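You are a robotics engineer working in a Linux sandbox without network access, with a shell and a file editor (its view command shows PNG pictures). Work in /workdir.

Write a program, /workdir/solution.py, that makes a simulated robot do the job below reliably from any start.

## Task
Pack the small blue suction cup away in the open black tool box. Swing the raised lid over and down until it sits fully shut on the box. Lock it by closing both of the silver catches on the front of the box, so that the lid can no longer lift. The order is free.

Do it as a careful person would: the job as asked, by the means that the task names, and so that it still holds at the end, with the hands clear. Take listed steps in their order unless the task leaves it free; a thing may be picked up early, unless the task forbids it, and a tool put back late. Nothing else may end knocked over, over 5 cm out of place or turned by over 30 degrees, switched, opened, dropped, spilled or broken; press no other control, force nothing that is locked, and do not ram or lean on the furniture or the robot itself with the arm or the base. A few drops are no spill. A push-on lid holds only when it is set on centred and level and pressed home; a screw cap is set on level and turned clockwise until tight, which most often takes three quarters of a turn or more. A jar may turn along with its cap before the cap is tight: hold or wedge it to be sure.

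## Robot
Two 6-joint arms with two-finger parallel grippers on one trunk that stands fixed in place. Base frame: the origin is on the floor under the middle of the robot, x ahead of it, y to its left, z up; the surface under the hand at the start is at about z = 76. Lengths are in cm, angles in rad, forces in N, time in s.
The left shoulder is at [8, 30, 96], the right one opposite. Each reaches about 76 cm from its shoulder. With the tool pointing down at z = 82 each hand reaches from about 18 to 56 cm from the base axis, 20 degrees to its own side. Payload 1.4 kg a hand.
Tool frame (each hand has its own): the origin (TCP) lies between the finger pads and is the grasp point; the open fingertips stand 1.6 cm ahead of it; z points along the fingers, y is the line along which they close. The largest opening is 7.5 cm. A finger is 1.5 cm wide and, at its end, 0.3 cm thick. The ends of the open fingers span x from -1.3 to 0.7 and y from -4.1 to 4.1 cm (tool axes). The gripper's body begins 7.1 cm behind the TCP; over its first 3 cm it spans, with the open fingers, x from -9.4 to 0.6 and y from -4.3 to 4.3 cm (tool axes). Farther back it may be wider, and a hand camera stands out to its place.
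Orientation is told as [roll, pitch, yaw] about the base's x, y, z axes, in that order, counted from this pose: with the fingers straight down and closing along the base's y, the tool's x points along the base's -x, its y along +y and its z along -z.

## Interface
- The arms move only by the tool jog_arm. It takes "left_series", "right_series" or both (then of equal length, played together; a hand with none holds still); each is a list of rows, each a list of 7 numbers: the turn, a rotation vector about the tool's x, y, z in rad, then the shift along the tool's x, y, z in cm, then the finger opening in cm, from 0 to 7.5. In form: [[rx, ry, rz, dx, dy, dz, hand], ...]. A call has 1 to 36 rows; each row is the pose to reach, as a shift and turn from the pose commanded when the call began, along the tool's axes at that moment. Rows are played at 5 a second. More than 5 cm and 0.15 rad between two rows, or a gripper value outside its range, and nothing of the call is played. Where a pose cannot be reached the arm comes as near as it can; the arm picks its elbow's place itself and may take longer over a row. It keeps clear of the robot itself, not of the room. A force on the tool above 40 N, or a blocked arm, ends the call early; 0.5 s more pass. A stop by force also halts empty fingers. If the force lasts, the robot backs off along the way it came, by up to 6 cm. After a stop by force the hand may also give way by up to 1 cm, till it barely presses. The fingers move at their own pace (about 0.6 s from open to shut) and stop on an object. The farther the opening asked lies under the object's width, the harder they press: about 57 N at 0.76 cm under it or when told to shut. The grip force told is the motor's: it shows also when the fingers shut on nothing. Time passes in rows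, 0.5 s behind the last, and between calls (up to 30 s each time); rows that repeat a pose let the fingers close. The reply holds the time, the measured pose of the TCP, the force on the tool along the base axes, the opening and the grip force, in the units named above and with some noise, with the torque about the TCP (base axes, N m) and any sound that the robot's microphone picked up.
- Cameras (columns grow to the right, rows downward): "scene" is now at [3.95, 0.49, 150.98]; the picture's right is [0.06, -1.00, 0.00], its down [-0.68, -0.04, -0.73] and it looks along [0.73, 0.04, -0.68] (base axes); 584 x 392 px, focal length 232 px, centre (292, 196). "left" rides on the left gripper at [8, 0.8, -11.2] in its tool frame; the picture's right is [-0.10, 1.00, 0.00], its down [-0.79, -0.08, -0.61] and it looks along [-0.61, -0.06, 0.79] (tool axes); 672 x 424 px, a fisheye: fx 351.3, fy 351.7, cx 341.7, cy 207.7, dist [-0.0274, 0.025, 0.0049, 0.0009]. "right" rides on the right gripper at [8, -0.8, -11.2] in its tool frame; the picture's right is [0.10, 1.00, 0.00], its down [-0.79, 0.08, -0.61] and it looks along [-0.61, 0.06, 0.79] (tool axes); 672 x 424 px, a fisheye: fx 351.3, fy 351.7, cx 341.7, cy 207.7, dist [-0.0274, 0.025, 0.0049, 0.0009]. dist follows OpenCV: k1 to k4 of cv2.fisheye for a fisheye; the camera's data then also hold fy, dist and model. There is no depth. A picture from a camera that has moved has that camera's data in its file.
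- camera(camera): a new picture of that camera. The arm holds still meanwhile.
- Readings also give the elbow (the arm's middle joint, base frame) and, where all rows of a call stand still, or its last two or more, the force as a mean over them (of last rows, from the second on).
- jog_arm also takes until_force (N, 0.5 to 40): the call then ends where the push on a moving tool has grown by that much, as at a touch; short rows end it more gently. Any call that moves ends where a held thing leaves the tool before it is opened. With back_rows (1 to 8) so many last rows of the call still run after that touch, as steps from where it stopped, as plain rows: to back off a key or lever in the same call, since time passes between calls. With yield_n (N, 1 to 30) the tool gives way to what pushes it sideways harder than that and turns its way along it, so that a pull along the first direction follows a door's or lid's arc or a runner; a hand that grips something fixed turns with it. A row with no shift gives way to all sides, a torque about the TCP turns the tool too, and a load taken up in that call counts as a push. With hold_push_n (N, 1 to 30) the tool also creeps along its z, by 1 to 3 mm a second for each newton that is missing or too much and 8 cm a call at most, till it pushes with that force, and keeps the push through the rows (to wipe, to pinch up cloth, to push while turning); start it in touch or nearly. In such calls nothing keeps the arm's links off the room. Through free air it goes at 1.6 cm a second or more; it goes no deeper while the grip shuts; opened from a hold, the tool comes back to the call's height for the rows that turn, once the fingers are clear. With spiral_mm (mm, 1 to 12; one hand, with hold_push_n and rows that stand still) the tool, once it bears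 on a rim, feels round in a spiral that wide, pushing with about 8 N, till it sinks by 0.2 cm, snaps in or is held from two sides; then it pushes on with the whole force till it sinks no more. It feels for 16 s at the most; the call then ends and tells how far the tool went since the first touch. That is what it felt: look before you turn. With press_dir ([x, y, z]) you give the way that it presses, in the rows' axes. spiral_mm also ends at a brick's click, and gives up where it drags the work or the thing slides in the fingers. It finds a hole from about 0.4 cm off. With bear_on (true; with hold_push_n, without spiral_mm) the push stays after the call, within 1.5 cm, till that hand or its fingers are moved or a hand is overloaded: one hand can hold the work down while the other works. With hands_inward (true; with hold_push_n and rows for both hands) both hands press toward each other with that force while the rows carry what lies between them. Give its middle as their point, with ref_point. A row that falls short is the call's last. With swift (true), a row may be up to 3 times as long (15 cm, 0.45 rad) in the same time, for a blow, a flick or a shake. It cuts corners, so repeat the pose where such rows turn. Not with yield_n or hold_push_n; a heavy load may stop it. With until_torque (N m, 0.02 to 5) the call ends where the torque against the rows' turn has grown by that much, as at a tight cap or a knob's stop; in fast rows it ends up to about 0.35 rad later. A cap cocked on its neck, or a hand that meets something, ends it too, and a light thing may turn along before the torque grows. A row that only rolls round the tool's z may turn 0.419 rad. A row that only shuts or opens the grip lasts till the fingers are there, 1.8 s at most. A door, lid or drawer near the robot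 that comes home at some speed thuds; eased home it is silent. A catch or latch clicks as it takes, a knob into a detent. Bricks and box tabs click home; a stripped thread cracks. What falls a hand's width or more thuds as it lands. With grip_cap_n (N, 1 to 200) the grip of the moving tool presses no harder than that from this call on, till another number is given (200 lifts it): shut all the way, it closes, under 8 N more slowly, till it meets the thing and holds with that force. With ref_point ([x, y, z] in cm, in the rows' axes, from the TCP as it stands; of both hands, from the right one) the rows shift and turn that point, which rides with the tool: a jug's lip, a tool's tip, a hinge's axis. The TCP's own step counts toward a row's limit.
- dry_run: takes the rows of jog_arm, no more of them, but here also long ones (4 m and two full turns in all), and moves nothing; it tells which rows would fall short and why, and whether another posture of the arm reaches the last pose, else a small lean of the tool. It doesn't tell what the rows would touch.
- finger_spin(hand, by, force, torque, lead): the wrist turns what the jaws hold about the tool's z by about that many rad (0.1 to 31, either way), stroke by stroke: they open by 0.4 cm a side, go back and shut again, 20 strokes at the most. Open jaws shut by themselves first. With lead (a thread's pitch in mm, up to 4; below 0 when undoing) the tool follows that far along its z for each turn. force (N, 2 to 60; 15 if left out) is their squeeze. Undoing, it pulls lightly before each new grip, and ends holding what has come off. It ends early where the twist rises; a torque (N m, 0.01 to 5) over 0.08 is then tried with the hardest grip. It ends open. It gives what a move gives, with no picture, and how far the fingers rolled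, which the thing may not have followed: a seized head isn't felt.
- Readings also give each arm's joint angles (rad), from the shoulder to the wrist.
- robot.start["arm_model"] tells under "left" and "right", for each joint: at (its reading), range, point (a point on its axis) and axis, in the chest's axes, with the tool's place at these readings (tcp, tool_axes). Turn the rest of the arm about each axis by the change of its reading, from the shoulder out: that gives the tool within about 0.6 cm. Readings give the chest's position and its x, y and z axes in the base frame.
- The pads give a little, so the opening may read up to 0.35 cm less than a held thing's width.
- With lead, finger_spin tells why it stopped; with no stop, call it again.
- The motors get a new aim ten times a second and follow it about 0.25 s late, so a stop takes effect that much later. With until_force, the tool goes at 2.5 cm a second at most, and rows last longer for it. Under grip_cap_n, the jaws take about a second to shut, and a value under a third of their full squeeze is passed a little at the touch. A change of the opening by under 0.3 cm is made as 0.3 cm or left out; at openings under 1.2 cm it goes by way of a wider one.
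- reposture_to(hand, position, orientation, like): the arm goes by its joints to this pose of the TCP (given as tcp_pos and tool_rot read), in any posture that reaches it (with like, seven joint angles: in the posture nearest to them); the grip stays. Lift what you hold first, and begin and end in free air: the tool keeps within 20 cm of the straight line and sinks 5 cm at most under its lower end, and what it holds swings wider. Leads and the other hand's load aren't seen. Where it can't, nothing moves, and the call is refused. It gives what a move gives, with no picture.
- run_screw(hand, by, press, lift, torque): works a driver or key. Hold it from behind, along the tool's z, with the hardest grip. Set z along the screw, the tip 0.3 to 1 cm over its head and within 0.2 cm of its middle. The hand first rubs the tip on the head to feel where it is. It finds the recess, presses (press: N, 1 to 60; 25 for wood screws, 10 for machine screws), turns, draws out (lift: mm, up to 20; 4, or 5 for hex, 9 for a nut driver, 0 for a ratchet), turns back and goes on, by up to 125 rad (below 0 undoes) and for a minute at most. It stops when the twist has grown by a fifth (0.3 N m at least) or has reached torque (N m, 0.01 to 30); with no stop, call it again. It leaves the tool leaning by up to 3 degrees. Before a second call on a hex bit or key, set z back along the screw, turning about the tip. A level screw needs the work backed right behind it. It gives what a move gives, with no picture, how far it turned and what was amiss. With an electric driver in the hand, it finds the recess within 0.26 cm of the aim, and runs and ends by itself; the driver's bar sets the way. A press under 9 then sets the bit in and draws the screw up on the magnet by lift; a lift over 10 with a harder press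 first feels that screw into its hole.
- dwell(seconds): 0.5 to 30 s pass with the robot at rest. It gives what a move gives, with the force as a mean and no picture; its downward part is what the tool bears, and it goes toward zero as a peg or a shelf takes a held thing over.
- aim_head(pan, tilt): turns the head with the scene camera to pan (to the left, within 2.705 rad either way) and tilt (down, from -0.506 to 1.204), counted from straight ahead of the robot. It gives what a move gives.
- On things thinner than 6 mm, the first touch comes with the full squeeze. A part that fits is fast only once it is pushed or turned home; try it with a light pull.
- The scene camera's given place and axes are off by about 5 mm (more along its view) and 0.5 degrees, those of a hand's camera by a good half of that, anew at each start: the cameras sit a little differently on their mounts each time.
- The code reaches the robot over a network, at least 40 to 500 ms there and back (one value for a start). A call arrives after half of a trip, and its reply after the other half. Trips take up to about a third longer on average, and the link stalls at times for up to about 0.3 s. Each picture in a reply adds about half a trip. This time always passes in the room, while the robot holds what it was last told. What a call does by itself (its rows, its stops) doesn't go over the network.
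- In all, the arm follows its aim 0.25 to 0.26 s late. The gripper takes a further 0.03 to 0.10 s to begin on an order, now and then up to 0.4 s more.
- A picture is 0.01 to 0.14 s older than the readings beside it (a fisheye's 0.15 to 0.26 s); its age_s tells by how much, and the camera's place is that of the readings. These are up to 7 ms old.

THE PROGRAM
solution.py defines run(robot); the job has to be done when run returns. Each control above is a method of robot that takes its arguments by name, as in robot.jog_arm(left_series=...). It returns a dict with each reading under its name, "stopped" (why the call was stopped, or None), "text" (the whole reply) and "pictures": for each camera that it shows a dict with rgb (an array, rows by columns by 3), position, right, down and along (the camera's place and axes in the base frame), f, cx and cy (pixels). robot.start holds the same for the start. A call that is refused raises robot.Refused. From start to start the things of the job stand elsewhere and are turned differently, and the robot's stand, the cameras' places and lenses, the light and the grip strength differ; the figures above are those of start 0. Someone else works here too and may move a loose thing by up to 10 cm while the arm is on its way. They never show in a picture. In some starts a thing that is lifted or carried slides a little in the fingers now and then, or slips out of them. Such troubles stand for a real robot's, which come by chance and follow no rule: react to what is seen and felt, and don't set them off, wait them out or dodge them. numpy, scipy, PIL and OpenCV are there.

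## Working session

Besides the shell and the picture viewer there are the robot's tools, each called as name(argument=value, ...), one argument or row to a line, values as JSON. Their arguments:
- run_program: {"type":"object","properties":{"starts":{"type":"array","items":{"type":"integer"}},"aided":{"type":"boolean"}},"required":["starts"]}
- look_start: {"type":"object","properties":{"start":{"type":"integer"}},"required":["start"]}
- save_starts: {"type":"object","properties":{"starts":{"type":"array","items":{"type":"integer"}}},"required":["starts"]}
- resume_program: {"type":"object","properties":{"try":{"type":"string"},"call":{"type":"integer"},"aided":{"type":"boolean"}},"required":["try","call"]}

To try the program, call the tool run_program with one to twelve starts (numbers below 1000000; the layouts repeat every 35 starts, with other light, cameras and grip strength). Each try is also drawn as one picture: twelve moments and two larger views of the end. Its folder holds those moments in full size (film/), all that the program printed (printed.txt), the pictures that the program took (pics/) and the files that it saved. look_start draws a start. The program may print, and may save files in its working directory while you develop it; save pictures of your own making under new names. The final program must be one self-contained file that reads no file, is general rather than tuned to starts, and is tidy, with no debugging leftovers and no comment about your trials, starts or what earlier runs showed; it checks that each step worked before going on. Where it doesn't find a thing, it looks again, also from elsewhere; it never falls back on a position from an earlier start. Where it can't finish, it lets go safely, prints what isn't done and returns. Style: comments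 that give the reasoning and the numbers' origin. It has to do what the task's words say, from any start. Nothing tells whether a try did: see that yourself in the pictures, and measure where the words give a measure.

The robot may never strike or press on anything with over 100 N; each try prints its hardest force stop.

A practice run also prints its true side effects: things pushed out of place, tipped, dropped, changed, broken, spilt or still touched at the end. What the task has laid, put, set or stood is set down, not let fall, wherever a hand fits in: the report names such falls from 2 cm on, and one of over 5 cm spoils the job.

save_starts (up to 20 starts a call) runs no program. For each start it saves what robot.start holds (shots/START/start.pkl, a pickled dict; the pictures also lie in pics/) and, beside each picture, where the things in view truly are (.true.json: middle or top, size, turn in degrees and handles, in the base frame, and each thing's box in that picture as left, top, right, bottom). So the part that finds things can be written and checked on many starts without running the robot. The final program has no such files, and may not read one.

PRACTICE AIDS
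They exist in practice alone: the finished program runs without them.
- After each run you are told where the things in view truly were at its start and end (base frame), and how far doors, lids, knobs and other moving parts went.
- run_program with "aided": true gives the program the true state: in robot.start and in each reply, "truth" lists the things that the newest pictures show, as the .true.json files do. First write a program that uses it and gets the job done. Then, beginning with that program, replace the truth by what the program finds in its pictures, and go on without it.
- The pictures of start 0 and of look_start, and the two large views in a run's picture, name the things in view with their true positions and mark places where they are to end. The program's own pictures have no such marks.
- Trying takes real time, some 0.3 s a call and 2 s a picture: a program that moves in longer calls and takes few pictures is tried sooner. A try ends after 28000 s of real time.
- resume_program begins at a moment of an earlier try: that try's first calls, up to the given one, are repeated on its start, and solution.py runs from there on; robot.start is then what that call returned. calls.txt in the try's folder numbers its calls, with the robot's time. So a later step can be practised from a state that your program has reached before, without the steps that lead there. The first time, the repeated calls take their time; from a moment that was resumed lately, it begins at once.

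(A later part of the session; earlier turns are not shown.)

```bash
cd /workdir/dev; ls -la; cat s1_geom.py s2_plan.py
```

```text
total 472
drwxr-xr-x 2 agent agent   4096 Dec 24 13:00 .
drwxr-xr-x 7 agent agent   4096 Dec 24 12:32 ..
-rw-r--r-- 1 agent agent 315430 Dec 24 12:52 F.pkl
-rw-r--r-- 1 agent agent   1083 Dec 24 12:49 data.py
-rw-r--r-- 1 agent agent   1618 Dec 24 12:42 dbg.py
-rw-r--r-- 1 agent agent    695 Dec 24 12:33 e1.py
-rw-r--r-- 1 agent agent   1534 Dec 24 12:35 e2.py
-rw-r--r-- 1 agent agent    576 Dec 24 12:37 e3.py
-rw-r--r-- 1 agent agent   3996 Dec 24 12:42 e4.py
-rw-r--r-- 1 agent agent   2292 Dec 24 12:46 e4lib.py
-rw-r--r-- 1 agent agent   2278 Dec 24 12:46 e5.py
-rw-r--r-- 1 agent agent   3830 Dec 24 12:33 lib0.py
-rw-r--r-- 1 agent agent   8534 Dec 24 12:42 p1_geom.py
-rw-r--r-- 1 agent agent   3588 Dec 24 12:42 p2_hand.py
-rw-r--r-- 1 agent agent   1587 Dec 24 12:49 p3_cam.py
-rw-r--r-- 1 agent agent   7120 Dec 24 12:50 p4_edge.py
-rw-r--r-- 1 agent agent   3658 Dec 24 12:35 plan0.py
-rw-r--r-- 1 agent agent   6049 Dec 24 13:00 s1_geom.py
-rw-r--r-- 1 agent agent   9720 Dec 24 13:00 s2_plan.py
-rw-r--r-- 1 agent agent  20168 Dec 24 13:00 s3_see.py
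-rw-r--r-- 1 agent agent    819 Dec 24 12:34 show.py
-rw-r--r-- 1 agent agent    898 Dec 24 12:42 t4.py
-rw-r--r-- 1 agent agent   1125 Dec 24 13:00 t5.py
-rw-r--r-- 1 agent agent    953 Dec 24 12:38 v1.py
-rw-r--r-- 1 agent agent    796 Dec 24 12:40 v2.py
-rw-r--r-- 1 agent agent    295 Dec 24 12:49 v3.py
-rw-r--r-- 1 agent agent   1766 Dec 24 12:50 v4.py
-rw-r--r-- 1 agent agent   1513 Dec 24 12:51 v5.py
-rw-r--r-- 1 agent agent   1092 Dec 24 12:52 v6.py
-rw-r--r-- 1 agent agent   1196 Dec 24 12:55 v7.py
-rw-r--r-- 1 agent agent   1656 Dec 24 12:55 v8.py
"""Pack the suction cup into the tool box, ease the lid shut and lock both catches.

The left hand packs the cup, carries the lid's weight on its way down and
closes the catches. The right hand tips the lid over and then holds the box.
The scene camera finds the box. The left hand's camera measures that arm's
error against the box and guides the fingers to the cup and the catches.

Lengths are in cm. Joint angles are in rad, all other angles in degrees.
"""
import copy

import cv2
import numpy as np
from scipy.spatial.transform import Rotation

# ---------------------------------------------------------------------------
# Geometry
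# ---------------------------------------------------------------------------

# From the robot's data sheet.
TABLE = 76.0
OPEN = 7.5
TIP = np.array([0.0, 0.0, 1.6])
FINGERS_DOWN = np.diag([-1.0, 1.0, -1.0])
UP = np.array([0.0, 0.0, 1.0])

# The tool box, measured in camera pictures. Its frame stands on the table
# under its middle: x along the hinge, y toward the catches, z up.
HALF_LENGTH, HALF_WIDTH, RIM, FLOOR = 19.9, 10.1, 12.3, 0.6
CORNER = 1.4
HINGE = np.array([0.0, -10.6, 12.4])
LID_BACK, LID_REACH, LID_DEPTH = 0.35, 20.65, 5.55
LID_OPEN = 105.0
CATCH_X, CATCH_Y, CATCH_Z = (-11.2, 11.2), 11.1, 9.9
FLAP_LENGTH, FLAP_HALF = 5.1, 1.95
CATCH_OPEN = 100.0

# The suction cup, measured likewise: (height, radius) at both ends of a part.
DISC, STEM, KNOB = ((0.1, 1.9), (0.7, 0.5)), ((0.7, 0.45), (3.4, 0.45)), ((3.4, 1.05), (4.2, 1.05))


class Trouble(Exception):
    """A step could not be done; the text says why."""


def turn(vector):
    return Rotation.from_rotvec(np.asarray(vector, float)).as_matrix()


def turn_of(matrix):
    return Rotation.from_matrix(matrix).as_rotvec()


def about_x(degrees):
    return turn(np.radians(degrees)[..., None] * [1.0, 0.0, 0.0])


def about_z(degrees):
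    return turn(np.radians(degrees) * UP)


def unit(v):
    v = np.asarray(v, float)
    return v / np.linalg.norm(v, axis=-1, keepdims=True)


def tool_axes(heading, tilt, roll=0.0):
    """The tool tilted from straight down toward a heading, then rolled about its fingers."""
    return about_z(heading) @ turn([0, -np.radians(tilt), 0]) @ FINGERS_DOWN @ about_z(roll)


def block(centre, axes, half):
    """An obstacle. Centre and axes may hold one entry for each knot of a path."""
    return np.asarray(centre, float), np.asarray(axes, float), np.asarray(half, float)


class Box:
    """Where the tool box stands, and its parts as obstacles."""

    def __init__(self, x, y, yaw):
        self.origin, self.yaw, self.axes = np.array([x, y, TABLE]), yaw, about_z(yaw)

    def at(self, point):
        return self.origin + np.asarray(point, float) @ self.axes.T

    def local(self, point):
        return (np.asarray(point, float) - self.origin) @ self.axes

    def apart(self, other):
        """How far the ends of the box lie from those of another estimate."""
        ends = [[-HALF_LENGTH, 0, 0], [HALF_LENGTH, 0, 0]]
        return np.linalg.norm(self.at(ends) - other.at(ends), axis=1).max()

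    def holds(self, point):
        x, y, z = self.local(point)
        return abs(x) < HALF_LENGTH and abs(y) < HALF_WIDTH and z < RIM

    def lid_axes(self, angle):
        return self.axes @ about_x(angle)

    def on_lid(self, angle, point):
        """A point of the lid: y runs from the hinge to the front, z from its rim to its top."""
        return self.at(HINGE) + self.lid_axes(angle) @ np.asarray(point, float)

    def flap_axes(self, angle):
        return self.axes @ about_x(-np.asarray(angle, float))

    def on_flap(self, which, angle, point):
        """A point of a catch's flap: z runs from its pivot to its end, y out of its outer face."""
        return self.at([CATCH_X[which], CATCH_Y, CATCH_Z]) + self.flap_axes(angle) @ np.asarray(point, float)

    def body(self):
        return [block(self.at([0, 0, RIM / 2]), self.axes, [HALF_LENGTH, HALF_WIDTH, RIM / 2])]

    def walls(self):
        z = RIM / 2
        return ([block(self.at([0, s * (HALF_WIDTH - 0.2), z]), self.axes, [HALF_LENGTH, 0.2, z]) for s in (-1, 1)]
                + [block(self.at([s * (HALF_LENGTH - 0.2), 0, z]), self.axes, [0.2, HALF_WIDTH, z]) for s in (-1, 1)])

    def lid(self, angle):
        """The lid's shell and the carrying handle on top of it."""
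        half, axes = np.array([HALF_LENGTH, LID_REACH / 2, LID_DEPTH / 2]), self.lid_axes(angle)
        return [block(self.on_lid(angle, half * [0, 1, 1]), axes, half),
                block(self.on_lid(angle, [0, LID_REACH / 2, LID_DEPTH + 1.2]), axes, [8.5, 1.2, 1.2])]

    def flap(self, which, angle):
        return [block(self.on_flap(which, angle, [0, 0, FLAP_LENGTH / 2]), self.flap_axes(angle),
                      [FLAP_HALF, 0.4, FLAP_LENGTH / 2])]

    def flaps(self, angles):
        return self.flap(0, angles[0]) + self.flap(1, angles[1])


class Cup:
    """The suction cup: standing on its disc (heading None), or lying with its knob toward a heading."""

    def __init__(self, knob, heading=None):
        self.knob, self.heading = np.asarray(knob, float), heading
        # Lying, it rests on the rims of disc and knob, so its axis slopes down by 13 degrees.
        self.axis = UP if heading is None else about_z(heading) @ [0.974, 0.0, -0.225]
        self.knob_height = 3.8 if heading is None else 1.1
        self.base = self.knob - 3.8 * self.axis

    def spheres(self):
        return np.array([[*(self.base + h * self.axis), r] for h, r in ((1.2, 1.9), (3.5, 1.2))])

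    def solids(self):
        return [block(self.base + 2.1 * self.axis, np.eye(3), [2.1] * 3)]


TABLE_TOP = [block([100, 0, TABLE - 20], np.eye(3), [75, 150, 20])]
# The robot's own mounting plate and head pole, and a low keep-out zone over
# each far side of the table, where other people's things lie.
ROOM = [block([-5, 0, 87], np.eye(3), [17, 44, 5]),
        block([-3, 0, 125], np.eye(3), [6, 6, 35]),
        block([95, 70, TABLE], np.eye(3), [30, 33, 7]),
        block([80, -75, TABLE], np.eye(3), [33, 34, 11])]


# ---------------------------------------------------------------------------
# Arm model and path planning
# ---------------------------------------------------------------------------

def hand_spheres(opening):
    """Spheres (x, y, z, radius in tool axes) that fill the gripper, after its data sheet and pictures."""
    finger = np.array([(-0.1, 0.15, 1.1, 0.5), (-0.3, 0.2, 0.0, 0.7), (-0.7, 0.3, -1.6, 1.0),
                       (-0.6, 0.6, -3.3, 1.2), (-2.3, 0.3, -3.6, 1.1), (-0.7, 1.3, -5.4, 1.4),
                       (-3.2, 0.9, -5.5, 1.4), (-5.6, 0.5, -6.0, 1.2), (-8.3, 0.4, -6.6, 1.1)])
    finger[:, 1] += opening / 2
    rail = [(x, y, -8.0, 1.5) for x in (-0.9, -4.4, -7.9) for y in (-3.0, 0.0, 3.0)]
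    wrist = [(-7.6, 0, -10.2, 2.0), (-4.4, 0, -11.5, 3.1), (-4.4, 0, -16.0, 3.3)]
    camera = [(0.5, 0, -11.5, 1.3), (3.0, 0, -11.8, 1.3), (5.5, 0, -12.0, 1.3), (8.5, 0, -11.8, 2.3)]
    return np.vstack([finger, finger * [1, -1, 1, 1], rail, wrist, camera])


class Chain:
    """An arm's kinematics, with an estimate of how far the real arm is off its readings."""

    def __init__(self, start, side):
        model = start["arm_model"][side]
        chest, axes = np.array(start["chest position"]), np.array(start["chest axes"])
        self.used = [i for i, axis in enumerate(model["axis"]) if np.any(axis)]
        self.at = np.array(model["at"])[self.used]
        self.points = np.array(model["point"])[self.used] @ axes + chest
        self.cross = [np.cross(np.eye(3), a) for a in unit(np.array(model["axis"])[self.used] @ axes)]
        self.tcp = np.array(model["tcp"]) @ axes + chest
        self.tool = Rotation.from_matrix((np.array(model["tool_axes"]) @ axes).T).as_matrix()
        # Stay off the joints' ends, and off the stretched elbow and the folded
        # wrist, where the robot could pick another posture than the planned one.
        self.low, self.high = (np.array(model["range"])[self.used] + [0.1, -0.1]).T
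        self.low[2], self.low[4], self.high[4] = 0.55, 0.35, np.pi - 0.35
        # Six joint offsets and a shift. Their spread makes up the stated
        # 2 to 6 degrees, most of it in the soft wrist.
        self.error = np.zeros(9)
        self.doubt = np.diag([0.015, 0.02, 0.025, 0.04, 0.04, 0.04, 0.5, 0.5, 0.3]) ** 2

    def as_read(self, joints):
        """TCP, tool axes and joint centres for rows of joint readings."""
        axes, shift, points = np.tile(np.eye(3), (len(joints), 1, 1)), np.zeros((len(joints), 3)), []
        for i, (point, k) in enumerate(zip(self.points, self.cross)):
            points.append(axes @ point + shift)
            angle = (joints[:, i] - self.at[i])[:, None, None]
            axes = axes @ (np.eye(3) + np.sin(angle) * k + (1 - np.cos(angle)) * (k @ k))
            shift = points[-1] - axes @ point
        return axes @ self.tcp + shift, axes @ self.tool, np.stack(points, 1)

    def real(self, joints):
        tcp, axes, points = self.as_read(joints + self.error[:6])
        return tcp + self.error[6:], axes, points + self.error[6:]

    def error_map(self, joints):
        """How the error terms turn (rad) and shift the tool in this posture."""
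        tcp, axes, _ = self.as_read(joints + np.vstack([np.zeros(6), 1e-4 * np.eye(6)]))
        by_joint = np.c_[turn_of(axes[1:] @ axes[0].T), tcp[1:] - tcp[0]].T / 1e-4
        return np.c_[by_joint, np.eye(6)[:, 3:]]

    def learn(self, joints, twist):
        """Kalman step on a measured twist of the tool, which is good to 0.6 degrees and 1.5 mm."""
        slopes = self.error_map(joints)
        spread = slopes @ self.doubt @ slopes.T + np.diag([0.01] * 3 + [0.15] * 3) ** 2
        gain = self.doubt @ slopes.T @ np.linalg.inv(spread)
        self.error += gain @ twist
        # The error changes with posture and load, so it is never known for good.
        self.doubt += np.diag([0.004] * 6 + [0.6] * 3) ** 2 - gain @ slopes @ self.doubt


class Poses:
    """Real poses of an arm for rows of joint angles; knot tells each row's place in its path."""

    def __init__(self, chain, joints, spheres, knot=None):
        self.joints = np.atleast_2d(joints)
        self.knot = np.arange(len(self.joints)) if knot is None else knot
        self.tcp, self.axes, self.links = chain.real(self.joints)
        self.x, self.y, self.z = self.axes.transpose(2, 0, 1)
        share = np.linspace(0, 1, 6)[None, :, None]
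        forearm = [self.links[:, 2:3] * (1 - share) + self.links[:, 3:4] * share, self.links[:, 4:5]]
        hand = self.tcp[:, None] + spheres[:, :3] @ self.axes.transpose(0, 2, 1)
        self.centres = np.concatenate([hand] + forearm, 1)
        self.radii = np.r_[spheres[:, 3], [4.0] * 7]
        self.behind = np.r_[np.linalg.norm((spheres[:, :3] - TIP) * [1, 0, 1], axis=1), [30.0] * 7]

    def point(self, offset):
        return self.tcp + self.axes @ np.asarray(offset, float)

    def gaps(self, solids):
        """Each sphere's distance from the nearest of the solids."""
        nearest = np.inf
        for centre, axes, half in solids:
            if centre.ndim == 2:
                centre, axes = centre[self.knot][:, None], axes[self.knot]
            d = np.abs((self.centres - centre) @ axes) - half
            nearest = np.minimum(nearest, np.linalg.norm(np.maximum(d, 0), axis=-1) + np.minimum(d.max(-1), 0))
        return nearest - self.radii

    def crowding(self, solids, margin=3.0, at_tip=None):
        """Penalties for coming nearer than the margin, steep within the arm's own error of 1.2 cm.

        With at_tip the margin tapers to that value at the fingertips, for work in touch.
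        """
        wanted = margin if at_tip is None else np.minimum(margin, at_tip + 0.3 * self.behind)
        gaps = self.gaps(solids)
        return np.c_[0.4 * np.maximum(0, wanted - gaps), 1.5 * np.maximum(0, np.minimum(wanted, 1.2) - gaps)]


def optimise(chain, guess, spheres, wishes, smooth=3.0, begin=None, rounds=40):
    """Levenberg-Marquardt over a joint path: least squares of wishes(poses) and of the steps between knots."""
    path = np.array(guess, float)
    count = len(path)
    knots = np.arange(count)
    steps = smooth * np.kron(np.diff(np.eye(count + 1), axis=0)[int(begin is None):, 1:], np.eye(6))
    anchor = np.zeros(len(steps))
    if begin is not None:
        anchor[:6] = smooth * begin

    def residuals(joints, knot):
        beyond = joints - np.clip(joints, chain.low, chain.high)
        return np.column_stack(wishes(Poses(chain, joints, spheres, knot)) + [40 * beyond])

    def cost_of(joints):
        return (residuals(joints, knots) ** 2).sum() + ((steps @ joints.ravel() - anchor) ** 2).sum()

    nudges = np.vstack([np.zeros(6), 1e-4 * np.eye(6)])
    cost, damping = cost_of(path), 10.0
    for _ in range(rounds):
        r = residuals((path[:, None] + nudges).reshape(-1, 6), np.repeat(knots, 7)).reshape(count, 7, -1)
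        slopes = (r[:, 1:] - r[:, :1]) / 1e-4
        normal = steps.T @ steps
        for k in knots:
            normal[6 * k:6 * k + 6, 6 * k:6 * k + 6] += slopes[k] @ slopes[k].T
        gradient = steps.T @ (steps @ path.ravel() - anchor) + np.einsum("kim,km->ki", slopes, r[:, 0]).ravel()
        for _ in range(8):
            trial = path - np.linalg.solve(normal + damping * np.eye(6 * count), gradient).reshape(count, 6)
            gain = cost - cost_of(trial)
            if gain > 0:
                break
            damping *= 5
        else:
            break
        path, cost, damping = trial, cost - gain, max(damping / 4, 0.02)
        if gain < 2e-3:
            break
    return path, cost


def reach(chain, tcp, axes, guess=None):
    """Joint angles that come as near as they can to a pose, obstacles aside."""
    def wishes(p):
        return [p.tcp - tcp, 10 * (p.axes - axes).reshape(-1, 9)]
    return optimise(chain, [chain.at if guess is None else guess], np.zeros((0, 4)), wishes, rounds=25)[0][0]


def best_path(chain, seeds, count, spheres, wishes, smooth=3.0):
    """The cheapest of the paths that grow from some seed postures, with its cost."""
    return min((optimise(chain, np.tile(seed, (count, 1)), spheres, wishes, smooth) for seed in seeds),
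               key=lambda result: result[1])


def subdivided(path, pace):
    return np.vstack([np.linspace(a, b, 2 + int(np.abs(b - a).max() / pace))[1:] for a, b in zip(path, path[1:])])


def route(chain, begin, goal, spheres, solids):
    """A path through free air, or None. Random detours get the optimiser round the box and its lid."""
    count = int(np.clip(np.abs(goal - begin).max() / 0.07, 8, 22))
    share = np.linspace(0, 1, count + 1)[1:, None]
    detours = np.random.default_rng(0).normal(size=(150, 1, 6)) * np.linspace(0, 0.7, 150)[:, None, None]
    guesses = np.clip(begin + (goal - begin) * share + detours * np.sin(np.pi * share), chain.low, chain.high)
    crowding = Poses(chain, guesses.reshape(-1, 6), spheres).crowding(solids).reshape(len(guesses), -1)
    order = np.argsort((crowding ** 2).sum(1) + 40 * (detours ** 2).sum((1, 2)))

    def wishes(p):
        return [p.crowding(solids, 3.5), 100 * (p.knot == count - 1)[:, None] * (p.joints - goal)]

    # A path cannot keep more distance than its two ends have.
    at_ends = Poses(chain, [begin, goal], spheres).gaps(solids).min()
    best, best_gap = None, min(0.5, at_ends - 0.5)
    for guess in guesses[order[:5]]:
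        path = optimise(chain, guess, spheres, wishes, 12.0, begin)[0]
        path[-1] = goal
        gap = Poses(chain, subdivided(np.vstack([begin, path]), 0.03), spheres).gaps(solids).min()
        if gap > best_gap:
            best, best_gap = path, gap
        if gap > min(1.8, at_ends - 0.2):
            break
    return best
```

```bash
cd /workdir/dev; cat s3_see.py; cat t5.py
```

```text
# ---------------------------------------------------------------------------
# Vision
# ---------------------------------------------------------------------------

class Sight:
    """A picture with its camera. blind marks the pixels that the robot itself covers."""

    def __init__(self, picture):
        self.rgb = np.asarray(picture["rgb"])
        self.position = np.array(picture["position"], float)
        self.axes = Rotation.from_matrix(np.array([picture[k] for k in ("right", "down", "along")]).T).as_matrix()
        self.focal = np.array([picture["f"], picture.get("fy", picture["f"])])
        self.centre = np.array([picture["cx"], picture["cy"]])
        self.dist = picture["dist"] if picture.get("model") == "fisheye" else None
        # In logarithms, contrasts and colours hardly depend on the light's strength.
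        self.log = cv2.GaussianBlur(np.log(self.rgb.astype(np.float32) + 10), (0, 0), 0.7)
        self.blind = np.zeros(self.rgb.shape[:2], np.uint8)

    def moved(self, twist, pivot):
        """The same picture, with the camera turned (rad) about a pivot and shifted."""
        other, rotation = copy.copy(self), turn(twist[:3])
        other.position, other.axes = pivot + twist[3:] + rotation @ (self.position - pivot), rotation @ self.axes
        return other

    def bent(self, angle):
        return angle * (1 + sum(k * angle ** (2 * i + 2) for i, k in enumerate(self.dist)))

    def pixels(self, points):
        local = (np.asarray(points, float) - self.position) @ self.axes
        if self.dist is None:
            return self.centre + self.focal * local[..., :2] / np.maximum(local[..., 2:], 1.0)
        off = np.linalg.norm(local[..., :2], axis=-1, keepdims=True) + 1e-9
        return self.centre + self.focal * local[..., :2] / off * self.bent(np.arctan2(off, local[..., 2:]))

    def at_height(self, pixels, z):
        """Where the rays through some pixels meet a level plane."""
        flat = (np.asarray(pixels, float) - self.centre) / self.focal
        off = np.linalg.norm(flat, axis=-1, keepdims=True) + 1e-9
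        table = np.linspace(0, 1.5, 300)
        angle = np.arctan(off) if self.dist is None else np.interp(off, self.bent(table), table)
        rays = np.concatenate([flat / off * np.sin(angle), np.cos(angle)], -1) @ self.axes.T
        return self.position + rays * (z - self.position[2]) / np.minimum(rays[..., 2:], -1e-6)

    def hides(self, points, solids, shrink=0.5):
        """Which points lie behind a solid. The solids shrink, so that their own edges stay in view."""
        hidden = np.zeros(len(points), bool)
        for centre, axes, half in solids:
            half = np.maximum(half - shrink, 0.02)
            eye, ray = (self.position - centre) @ axes, (points - self.position) @ axes + 1e-9
            planes = np.stack([(-half - eye) / ray, (half - eye) / ray])
            enter, leave = planes.min(0).max(1), planes.max(0).min(1)
            hidden |= (enter < leave) & (enter < 0.98) & (leave > 0)
        return hidden

    def cover_arm(self, poses):
        """Blank out an arm as the scene camera sees it, with 1 cm to spare for its error."""
        upper_arm = np.linspace(poses.links[0, 1], poses.links[0, 2], 7)
        for centre, radius in zip(np.vstack([poses.centres[0], upper_arm]), np.r_[poses.radii, [4.5] * 7]):
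            depth = (centre - self.position) @ self.axes[:, 2]
            if depth > 5:
                cv2.circle(self.blind, tuple(map(int, self.pixels(centre))),
                           int(self.focal[0] * (radius + 1) / depth), 1, -1)

    def cover_fingers(self, tcp, axes, opening):
        """Blank out the two wedge-shaped fingers and their rail as the hand's camera sees them."""
        finger = np.array([(0.6, 0, 1.6), (-0.7, 0, 1.6), (0.6, 0.3, 1.6), (-0.7, 0.3, 1.6), (0.5, 0, -6.5),
                           (0.5, 2.4, -5), (0.5, 2.4, -6.5), (-9.4, 0, -5.5), (-9.4, 1, -5.5)]) + [0, opening / 2, 0]
        rail = np.array([(x, y, z) for x in (-9.4, 0.6) for y in (-4.3, 0, 4.3) for z in (-6.5, -10)])
        for part in (finger, finger * [1, -1, 1], rail):
            points = ((part[:, None] + part[None]) / 2).reshape(-1, 3)
            cv2.fillConvexPoly(self.blind, cv2.convexHull(self.pixels(tcp + points @ axes.T).astype(np.int32)), 1)
        self.blind = cv2.dilate(self.blind, np.ones((15, 15), np.uint8))


class Outline:
    """Sample points along the edges of the tool box, for given angles of its lid and catches."""

    def __init__(self, box, lid, catches):
        rows = []

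        def edge(place, a, b, outward, tone, radius=0.0, part=-1):
            # tone: the inside is darker (-1), brighter (1) or either (0). A rounded edge is given by its axis.
            start, end = place(a), place(b)
            count = max(3, int(np.linalg.norm(end - start) / (0.5 if tone > 0 else 1.5)))
            traits = np.r_[unit(end - start), unit(place(np.add(a, outward)) - start), tone, radius, part]
            rows.append(np.c_[np.linspace(start, end, 2 * count + 1)[1::2], np.tile(traits, (count, 1))])

        def on_lid(point):
            return box.on_lid(lid, point)

        x, y, z = HALF_LENGTH - CORNER, HALF_WIDTH - CORNER, LID_DEPTH - CORNER
        ys = {-1: LID_BACK + CORNER, 1: LID_REACH - CORNER}
        raised = lid > 20
        for s in (-1, 1):
            edge(box.at, [-x, s * HALF_WIDTH, RIM], [x, s * HALF_WIDTH, RIM], [0, s, 1], 0)
            edge(box.at, [s * HALF_LENGTH, -y, RIM], [s * HALF_LENGTH, y, RIM], [s, 0, 1], 0)
            # The foot is drawn in a little.
            edge(box.at, [-x, s * 10.0, 0.2], [x, s * 10.0, 0.2], [0, s, -1], -1)
            edge(box.at, [s * 19.55, -y, 0.2], [s * 19.55, y, 0.2], [s, 0, -1], -1)
            edge(on_lid, [-x, ys[s], z], [x, ys[s], z], [0, s, 1], -1, CORNER, LID)
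            edge(on_lid, [s * x, ys[-1], z], [s * x, ys[1], z], [s, 0, 1], -1, CORNER, LID)
            if raised:
                edge(on_lid, [-x, ys[s] + s * CORNER, 0.2], [x, ys[s] + s * CORNER, 0.2], [0, s, -1], 0, 0, LID)
                edge(on_lid, [s * HALF_LENGTH, ys[-1], 0.2], [s * HALF_LENGTH, ys[1], 0.2], [s, 0, -1], 0, 0, LID)
            for t in (-1, 1):
                edge(box.at, [s * x, t * y, 1.5], [s * x, t * y, RIM], [s, t, 0], -1, CORNER)
                edge(on_lid, [s * x, ys[t], 0], [s * x, ys[t], z], [s, t, 0], -1, CORNER, LID)
        # Each catch has three silver plates: a keeper on the lid, a base on the box and the flap.
        for which, (x, angle) in enumerate(zip(CATCH_X, catches)):
            def on_flap(point):
                return box.on_flap(which, angle, point)

            for s in (-1, 1):
                edge(on_lid, [x + s * 2.05, 21.45, -0.5], [x + s * 2.05, 21.45, 2.3], [s, 0, 0], 1, 0, LID)
                edge(box.at, [x + s * 2.3, 10.95, 9.6], [x + s * 2.3, 10.95, 12.65], [s, 0, 0], 1)
                edge(on_flap, [s * FLAP_HALF, 0, 0], [s * FLAP_HALF, 0, FLAP_LENGTH], [s, 0, 0], 1, 0, which)
            edge(on_lid, [x - 2.05, 21.45, 2.3], [x + 2.05, 21.45, 2.3], [0, 0, 1], 1, 0, LID)
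            edge(on_flap, [-FLAP_HALF, 0, FLAP_LENGTH], [FLAP_HALF, 0, FLAP_LENGTH], [0, 0, 1], 1, 0, which)
            if raised:
                edge(on_lid, [x - 2.05, 21.45, -0.5], [x + 2.05, 21.45, -0.5], [0, 0, -1], 1, 0, LID)
                edge(box.at, [x - 2.3, 10.95, 12.65], [x + 2.3, 10.95, 12.65], [0, 0, 1], 1)
        self.rows = np.vstack(rows)
        self.solids = ((box.walls() if raised else box.body()) + box.lid(lid)[:1]
                       + [(centre, axes, half + [0.4, 0, 0.4]) for centre, axes, half in box.flaps(catches)])

    def seen(self, sight):
        """The samples in view: their points, pixels, outward normals in the picture, tones and parts."""
        points, along, outward, (tone, radius, part) = *np.split(self.rows[:, :9], 3, 1), self.rows[:, 9:].T
        side = unit(np.cross(along, points - sight.position))
        lean = (side * outward).sum(1)
        side *= np.where(lean < 0, -1, 1)[:, None]
        points = points + side * radius[:, None]
        pixels = sight.pixels(points)
        # A rounded edge shows only as a silhouette, within its own quarter circle.
        ok = ((radius == 0) | (np.abs(lean) > 0.7)) & ~sight.hides(points, self.solids)
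        ok &= (pixels > 3).all(1) & (pixels < np.subtract(sight.rgb.shape[1::-1], 4)).all(1)
        points, pixels = points[ok], pixels[ok]
        normals = unit(sight.pixels(points + 0.05 * along[ok]) - pixels + 1e-9)[:, ::-1] * [1, -1]
        normals *= np.where(((sight.pixels(points + 0.05 * side[ok]) - pixels) * normals).sum(1) < 0, -1, 1)[:, None]
        return points, pixels, normals, tone[ok], part[ok]


LID = 2             # the lid's part number in an Outline; the flaps are 0 and 1
FAIR_EDGE = 0.4     # the strength credited where the robot hides an edge: neither for nor against a fit


def edge_strength(step):
    """From 0 to 1. A step of 12 % in brightness, a few times the cameras' grain, counts half."""
    return step ** 2 / (step ** 2 + 0.12 ** 2)


def edges_across(sight, pixels, normals, tone, span):
    """For each sample, the edges found within span pixels along its normal, and where the picture is blind."""
    offsets = np.arange(-span - 1, span + 2.0)[None, :, None, None] * normals[:, None, None]
    beside = np.array([-1.5, 0, 1.5])[None, None, :, None] * (normals[:, ::-1] * [1, -1])[:, None, None]
    grid = (pixels[:, None, None] + offsets + beside).astype(np.float32).reshape(len(pixels), -1, 2)
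    colour = cv2.remap(sight.log, grid, None, cv2.INTER_LINEAR, borderMode=cv2.BORDER_REPLICATE)
    colour = colour.reshape(len(pixels), -1, 3, 3).mean(2)
    blind = cv2.remap(sight.blind, grid, None, cv2.INTER_NEAREST, borderValue=1)
    blind = blind.reshape(len(pixels), -1, 3).any(2)[:, 1:-1]
    change = colour[:, :-2] - colour[:, 2:]
    # Silver mirrors its surroundings, so an edge of the wrong tone still counts a little.
    step = np.sqrt((change ** 2).mean(2)) * np.where(tone[:, None] * change.mean(2) < 0, 0.3, 1)
    peak = (step >= np.roll(step, 1, 1)) & (step >= np.roll(step, -1, 1))
    return edge_strength(step) * (peak & ~blind), blind


def agreement(sight, outline, part=None, any_tone=False):
    """How well each uncovered sample of an outline, or of one part of it, lies on an edge (0 to 1)."""
    _, pixels, normals, tone, parts = outline.seen(sight)
    chosen = np.ones(len(parts), bool) if part is None else parts == part
    if not chosen.any():
        return np.zeros(0)
    strength, blind = edges_across(sight, pixels[chosen], normals[chosen], tone[chosen] * (not any_tone), 5)
    return (strength * np.exp(-0.5 * (np.arange(-5, 6) / 2.0) ** 2)).max(1)[~blind[:, 5]]


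def fit_outline(sight, outline, pivot, doubt, spans):
    """The twist of the camera about a pivot that lays the outline on the picture's edges.

    doubt is the twist's prior covariance. The search draws twists, keeps the
    best and draws again round them, over ever shorter spans of pixels.
    """
    random, twist, spread, prior = np.random.default_rng(0), np.zeros(6), doubt, np.linalg.inv(doubt)
    for span in spans:
        now = sight.moved(twist, pivot)
        points, pixels, normals, tone, _ = outline.seen(now)
        if len(points) < 20:
            break
        slopes = np.stack([((now.moved(nudge, pivot + twist[3:]).pixels(points) - pixels) * normals).sum(1)
                           for nudge in 1e-3 * np.eye(6)]) / 1e-3
        strength, blind = edges_across(now, pixels, normals, tone, span)
        # Reward nearness to an edge, on a grid of third pixels for the fine rounds.
        fine = 3 if span <= 6 else 1
        apart = np.arange(-span * fine, span * fine + 1)[:, None] / fine - np.arange(-span, span + 1)
        nearness = np.exp(-0.5 * (apart / max(1.3, span / 10)) ** 2).astype(np.float32)
        reward = (strength.astype(np.float32)[:, None] * nearness).max(2)
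        reward = np.maximum(reward, FAIR_EDGE * np.repeat(blind, fine, 1)[:, :reward.shape[1]])
        reward = np.pad(reward, ((0, 0), (1, 1)), constant_values=FAIR_EDGE / 2)
        centre = np.zeros(6)
        for _ in range(7):
            tries = np.vstack([centre, random.multivariate_normal(centre, spread, 2500)])
            column = np.clip(np.rint((tries @ slopes + span) * fine + 1), 0, reward.shape[1] - 1).astype(int)
            score = reward[np.arange(len(points)), column].sum(1) - ((tries + twist) @ prior * (tries + twist)).sum(1)
            best = tries[np.argsort(-score)[:60]]
            centre, spread = best[:20].mean(0), 1.2 * np.cov(best.T) + 0.2 * spread
        twist, spread = twist + centre, 2 * spread + 0.01 * doubt
    return twist


def fit_box(sight, guess, lid, catches):
    """Refine a box in the scene camera's picture: the box, the sight that matches it, and the agreement."""
    # Nine unknowns: the camera's stated error (0.5 degrees, 5 mm, more along
    # its view) and the box's own place. Together they make the one twist seen.
    lever = np.cross(np.eye(3), guess.origin - sight.position)
    slopes = np.zeros((6, 9))
    slopes[:3, :3], slopes[3:, :3], slopes[3:, 3:6] = np.eye(3), lever.T, sight.axes
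    slopes[3, 6] = slopes[4, 7] = slopes[2, 8] = -1
    prior = np.diag([0.006] * 3 + [0.35, 0.35, 0.6] + [2.0, 2.0, 0.08]) ** 2
    doubt = slopes @ prior @ slopes.T
    outline = Outline(guess, lid, catches)
    twist = fit_outline(sight, outline, guess.origin, doubt, (10, 6, 4))
    unknowns = prior @ slopes.T @ np.linalg.solve(doubt, twist)
    box = Box(*(guess.origin[:2] + unknowns[6:8]), guess.yaw + np.degrees(unknowns[8]))
    matched = sight.moved(slopes[:, :6] @ unknowns[:6], guess.origin)
    return box, matched, agreement(matched, Outline(box, lid, catches))


def search_box(sight, lid, catches):
    """Guesses of the box's place, best first: all the table within reach, turned up to 30 degrees."""
    grey = sight.log.mean(2)
    gx, gy = (cv2.Sobel(grey, cv2.CV_32F, *order) / 4 for order in ((1, 0), (0, 1)))
    ways = np.linspace(0, 2 * np.pi, 12, endpoint=False)
    rising = np.stack([edge_strength(np.maximum(gx * np.cos(w) + gy * np.sin(w), 0) * 0.7) for w in ways])
    maps = np.concatenate([rising, np.maximum(rising, np.roll(rising, 6, 0))])
    # Clutter has edges everywhere and every way: count only what stands out from its surroundings.
    maps = np.stack([cv2.GaussianBlur(m, (0, 0), 1.2) - cv2.GaussianBlur(m, (0, 0), 6) for m in maps])
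    maps = np.pad(maps * (sight.blind == 0), ((0, 0), (1, 1), (1, 1)))
    found = []
    # The grid is laid out in patches, within which the box looks much the same.
    shifts = np.stack(np.meshgrid(np.arange(-11.0, 12), np.arange(-10.0, 10), [0.0]), -1).reshape(-1, 1, 3)
    for x, y, yaw in np.stack(np.meshgrid([46, 69], [-25, -5, 15], np.arange(-30, 31, 3)), -1).reshape(-1, 3):
        points, _, normals, tone, _ = (a[::2] for a in Outline(Box(x, y, yaw), lid, catches).seen(sight))
        way = np.rint(np.arctan2(normals[:, 1], normals[:, 0]) / ways[1] + 6 * (tone > 0)).astype(int) % 12
        u, v = np.clip(np.rint(sight.pixels(points + shifts)) + 1, 0, np.subtract(maps.shape[:0:-1], 1)).astype(int).T
        score = maps[(way + 12 * (tone == 0))[:, None], v, u].sum(0)
        found.append((score.max(), Box(*([x, y] + shifts[score.argmax(), 0, :2]), yaw)))
    guesses = []
    for _, box in sorted(found, key=lambda entry: -entry[0]):
        if all(box.apart(other) > 3 for other in guesses):
            guesses.append(box)
    return guesses[:3]


def find_cup(sight, box, solids):
    """The suction cup in a picture, or None. solids are the things that may hide a part of it."""
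    # Blue against red, after taking out the colour cast that the room's greys show.
    blue = sight.log[..., 2] - sight.log[..., 0]
    green = sight.log[..., 1] - (sight.log[..., 2] + sight.log[..., 0]) / 2
    grey = (np.abs(blue) < 0.35) & (np.abs(green) < 0.15) & (sight.rgb.max(2) < 245)
    if grey.any():
        blue, green = blue - np.median(blue[grey]), green - np.median(green[grey])
    # The knob is deep blue, with none of the green that turquoise things have.
    count, labels, stats, centres = cv2.connectedComponentsWithStats(((blue > 0.3) & (green < 0.1)).astype(np.uint8))
    best, best_match = None, 0.45
    for label in 1 + np.argsort(-stats[1:count, cv2.CC_STAT_AREA])[:30]:
        patch = labels == label
        depth = np.percentile(blue[patch], 90)
        rows, columns = np.nonzero(patch & (blue > 0.7 * depth))
        pixel = [columns.mean(), rows.mean()]
        place = sight.at_height(pixel, TABLE + 3)
        distance = np.linalg.norm(place - sight.position)
        knob_area = np.pi * (KNOB[0][1] * sight.focal[0] / distance) ** 2
        in_reach = 20 < place[0] < 85 and -HALF_WIDTH - 2 < box.local(place)[1] and place[1] < 60
        if depth > 0.4 and in_reach and 0.2 < len(rows) / knob_area < 4:
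            cup, match = fit_cup(sight, blue / depth, pixel, distance, solids)
            if match > best_match:
                best, best_match = cup, match
    return best


def fit_cup(sight, blue, pixel, distance, solids):
    """Fit the cup's silhouette, standing or lying, to the blue round a pixel: the cup and its match (up to 1)."""
    # A window of 14 cm round the knob, always drawn at 12 pixels a cm.
    size, zoom = 168, 12 * distance / sight.focal[0]
    corner = np.asarray(pixel) - size / 2 / zoom
    grid = (corner + np.stack(np.meshgrid(np.arange(size), np.arange(size)), -1) / zoom).astype(np.float32)
    blue = cv2.remap(blue.astype(np.float32), grid, None, cv2.INTER_LINEAR)
    covered = cv2.remap(sight.blind, grid, None, cv2.INTER_NEAREST, borderValue=1) > 0
    covered |= sight.hides(sight.at_height(grid.reshape(-1, 2), TABLE + 1), solids, -0.2).reshape(size, size)
    # With the knob's blue as 1, the disc has about 0.3 and the wood and the box 0 or less.
    deep = np.clip((blue - 0.5) / 0.15, -1, 1)
    pale = np.minimum(np.clip((blue - 0.08) / 0.08, -1, 1), np.clip((0.85 - blue) / 0.3, 0, 1))
    deep, pale = (np.where(covered, np.maximum(m, 0), m) for m in (deep, pale))
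    ring = np.linspace(0, 2 * np.pi, 16, endpoint=False)[:, None]

    def score(cup):
        first = unit(np.cross(cup.axis, [0.3, 0.1, 0.6]))
        circle = np.cos(ring) * first + np.sin(ring) * np.cross(cup.axis, first)
        canvas = np.zeros((size, size), np.uint8)
        parts = [(DISC, 1), (STEM, 2), (KNOB, 2)]
        for part, value in parts if cup.axis @ (sight.position - cup.knob) > 0 else parts[::-1]:
            points = np.vstack([cup.base + height * cup.axis + radius * circle for height, radius in part])
            hull = cv2.convexHull(((sight.pixels(points) - corner) * zoom * 16).astype(np.int32))
            cv2.fillConvexPoly(canvas, hull, value, shift=4)
        total = pale[canvas == 1].sum() + deep[canvas == 2].sum()
        # The size tells the distance in a near picture; in a far one the table's height (good to 6 mm) does.
        off_table = (cup.knob[2] - TABLE - cup.knob_height) / 0.6
        return total / max(zoom, 1) ** 2 / 20 - off_table ** 2, total / max(((canvas > 0) & ~covered).sum(), 500)

    def refined(cup):
        ray = unit(cup.knob - sight.position)
        moves = [([1, 0, 0], 0), ([0, 1, 0], 0), (2 * ray, 0)] + [([0, 0, 0], 20)] * (cup.heading is not None)
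        value = score(cup)
        for step in np.repeat([0.5, 0.25, 0.12, 0.06], 3):
            for (shift, spin), sign in ((move, sign) for move in moves for sign in (step, -step)):
                heading = None if cup.heading is None else cup.heading + sign * spin
                other = Cup(cup.knob + sign * np.asarray(shift), heading)
                other_value = score(other)
                if other_value > value:
                    cup, value = other, other_value
        return value, cup

    lying = max((Cup(sight.at_height(pixel, TABLE + 1.3), heading) for heading in range(0, 360, 20)), key=score)
    standing = Cup(sight.at_height(pixel, TABLE + 3.6))
    (_, match), cup = max(refined(standing), refined(lying), key=lambda entry: entry[0])
    return cup, match


for f in('s1_geom','s2_plan','s3_see'):exec(open(f+'.py').read())
import json,pickle,time,sys
np.set_printoptions(suppress=True,linewidth=200,precision=2)
E=[]
for s in range(35):
    st=pickle.load(open(f'../shots/{s}/start.pkl','rb'));T={x['name']:x for x in json.load(open(f'../shots/{s}/pics/000_scene.true.json'))['things']}
    a=np.array(T['tool box left catch']['pivot'])-T['tool box right catch']['pivot'];tb=Box(*T['tool box']['centre'][:2],np.degrees(np.arctan2(a[1],a[0])))
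    v=Sight(st['pictures']['scene']);t=time.time()
    for h in('left','right'):
        ch=Chain(st,h);v.cover_arm(Poses(ch,ch.at,hand_spheres(7.5)))
    gs=search_box(v,105.,(100.,100.));t1=time.time()-t;fs=[fit_box(v,g,105.,(100.,100.)) for g in gs]
    b,m,ag=max(fs,key=lambda f:(f[2]-.4).sum());c=find_cup(m,b,b.walls()+b.flaps((100,100)))
    E.append([*(b.origin-tb.origin)[:2],b.yaw-tb.yaw])
    print(s,np.array([g.apart(tb) for g in gs]),np.array([f[2].mean() for f in fs]),len(ag),np.array(E[-1]),c and (c.knob-T['suction cup']['centre']-[0,0,1.7],c.heading),round(t1,1),round(time.time()-t,1))
print(np.mean(E,0),np.std(E,0))
```

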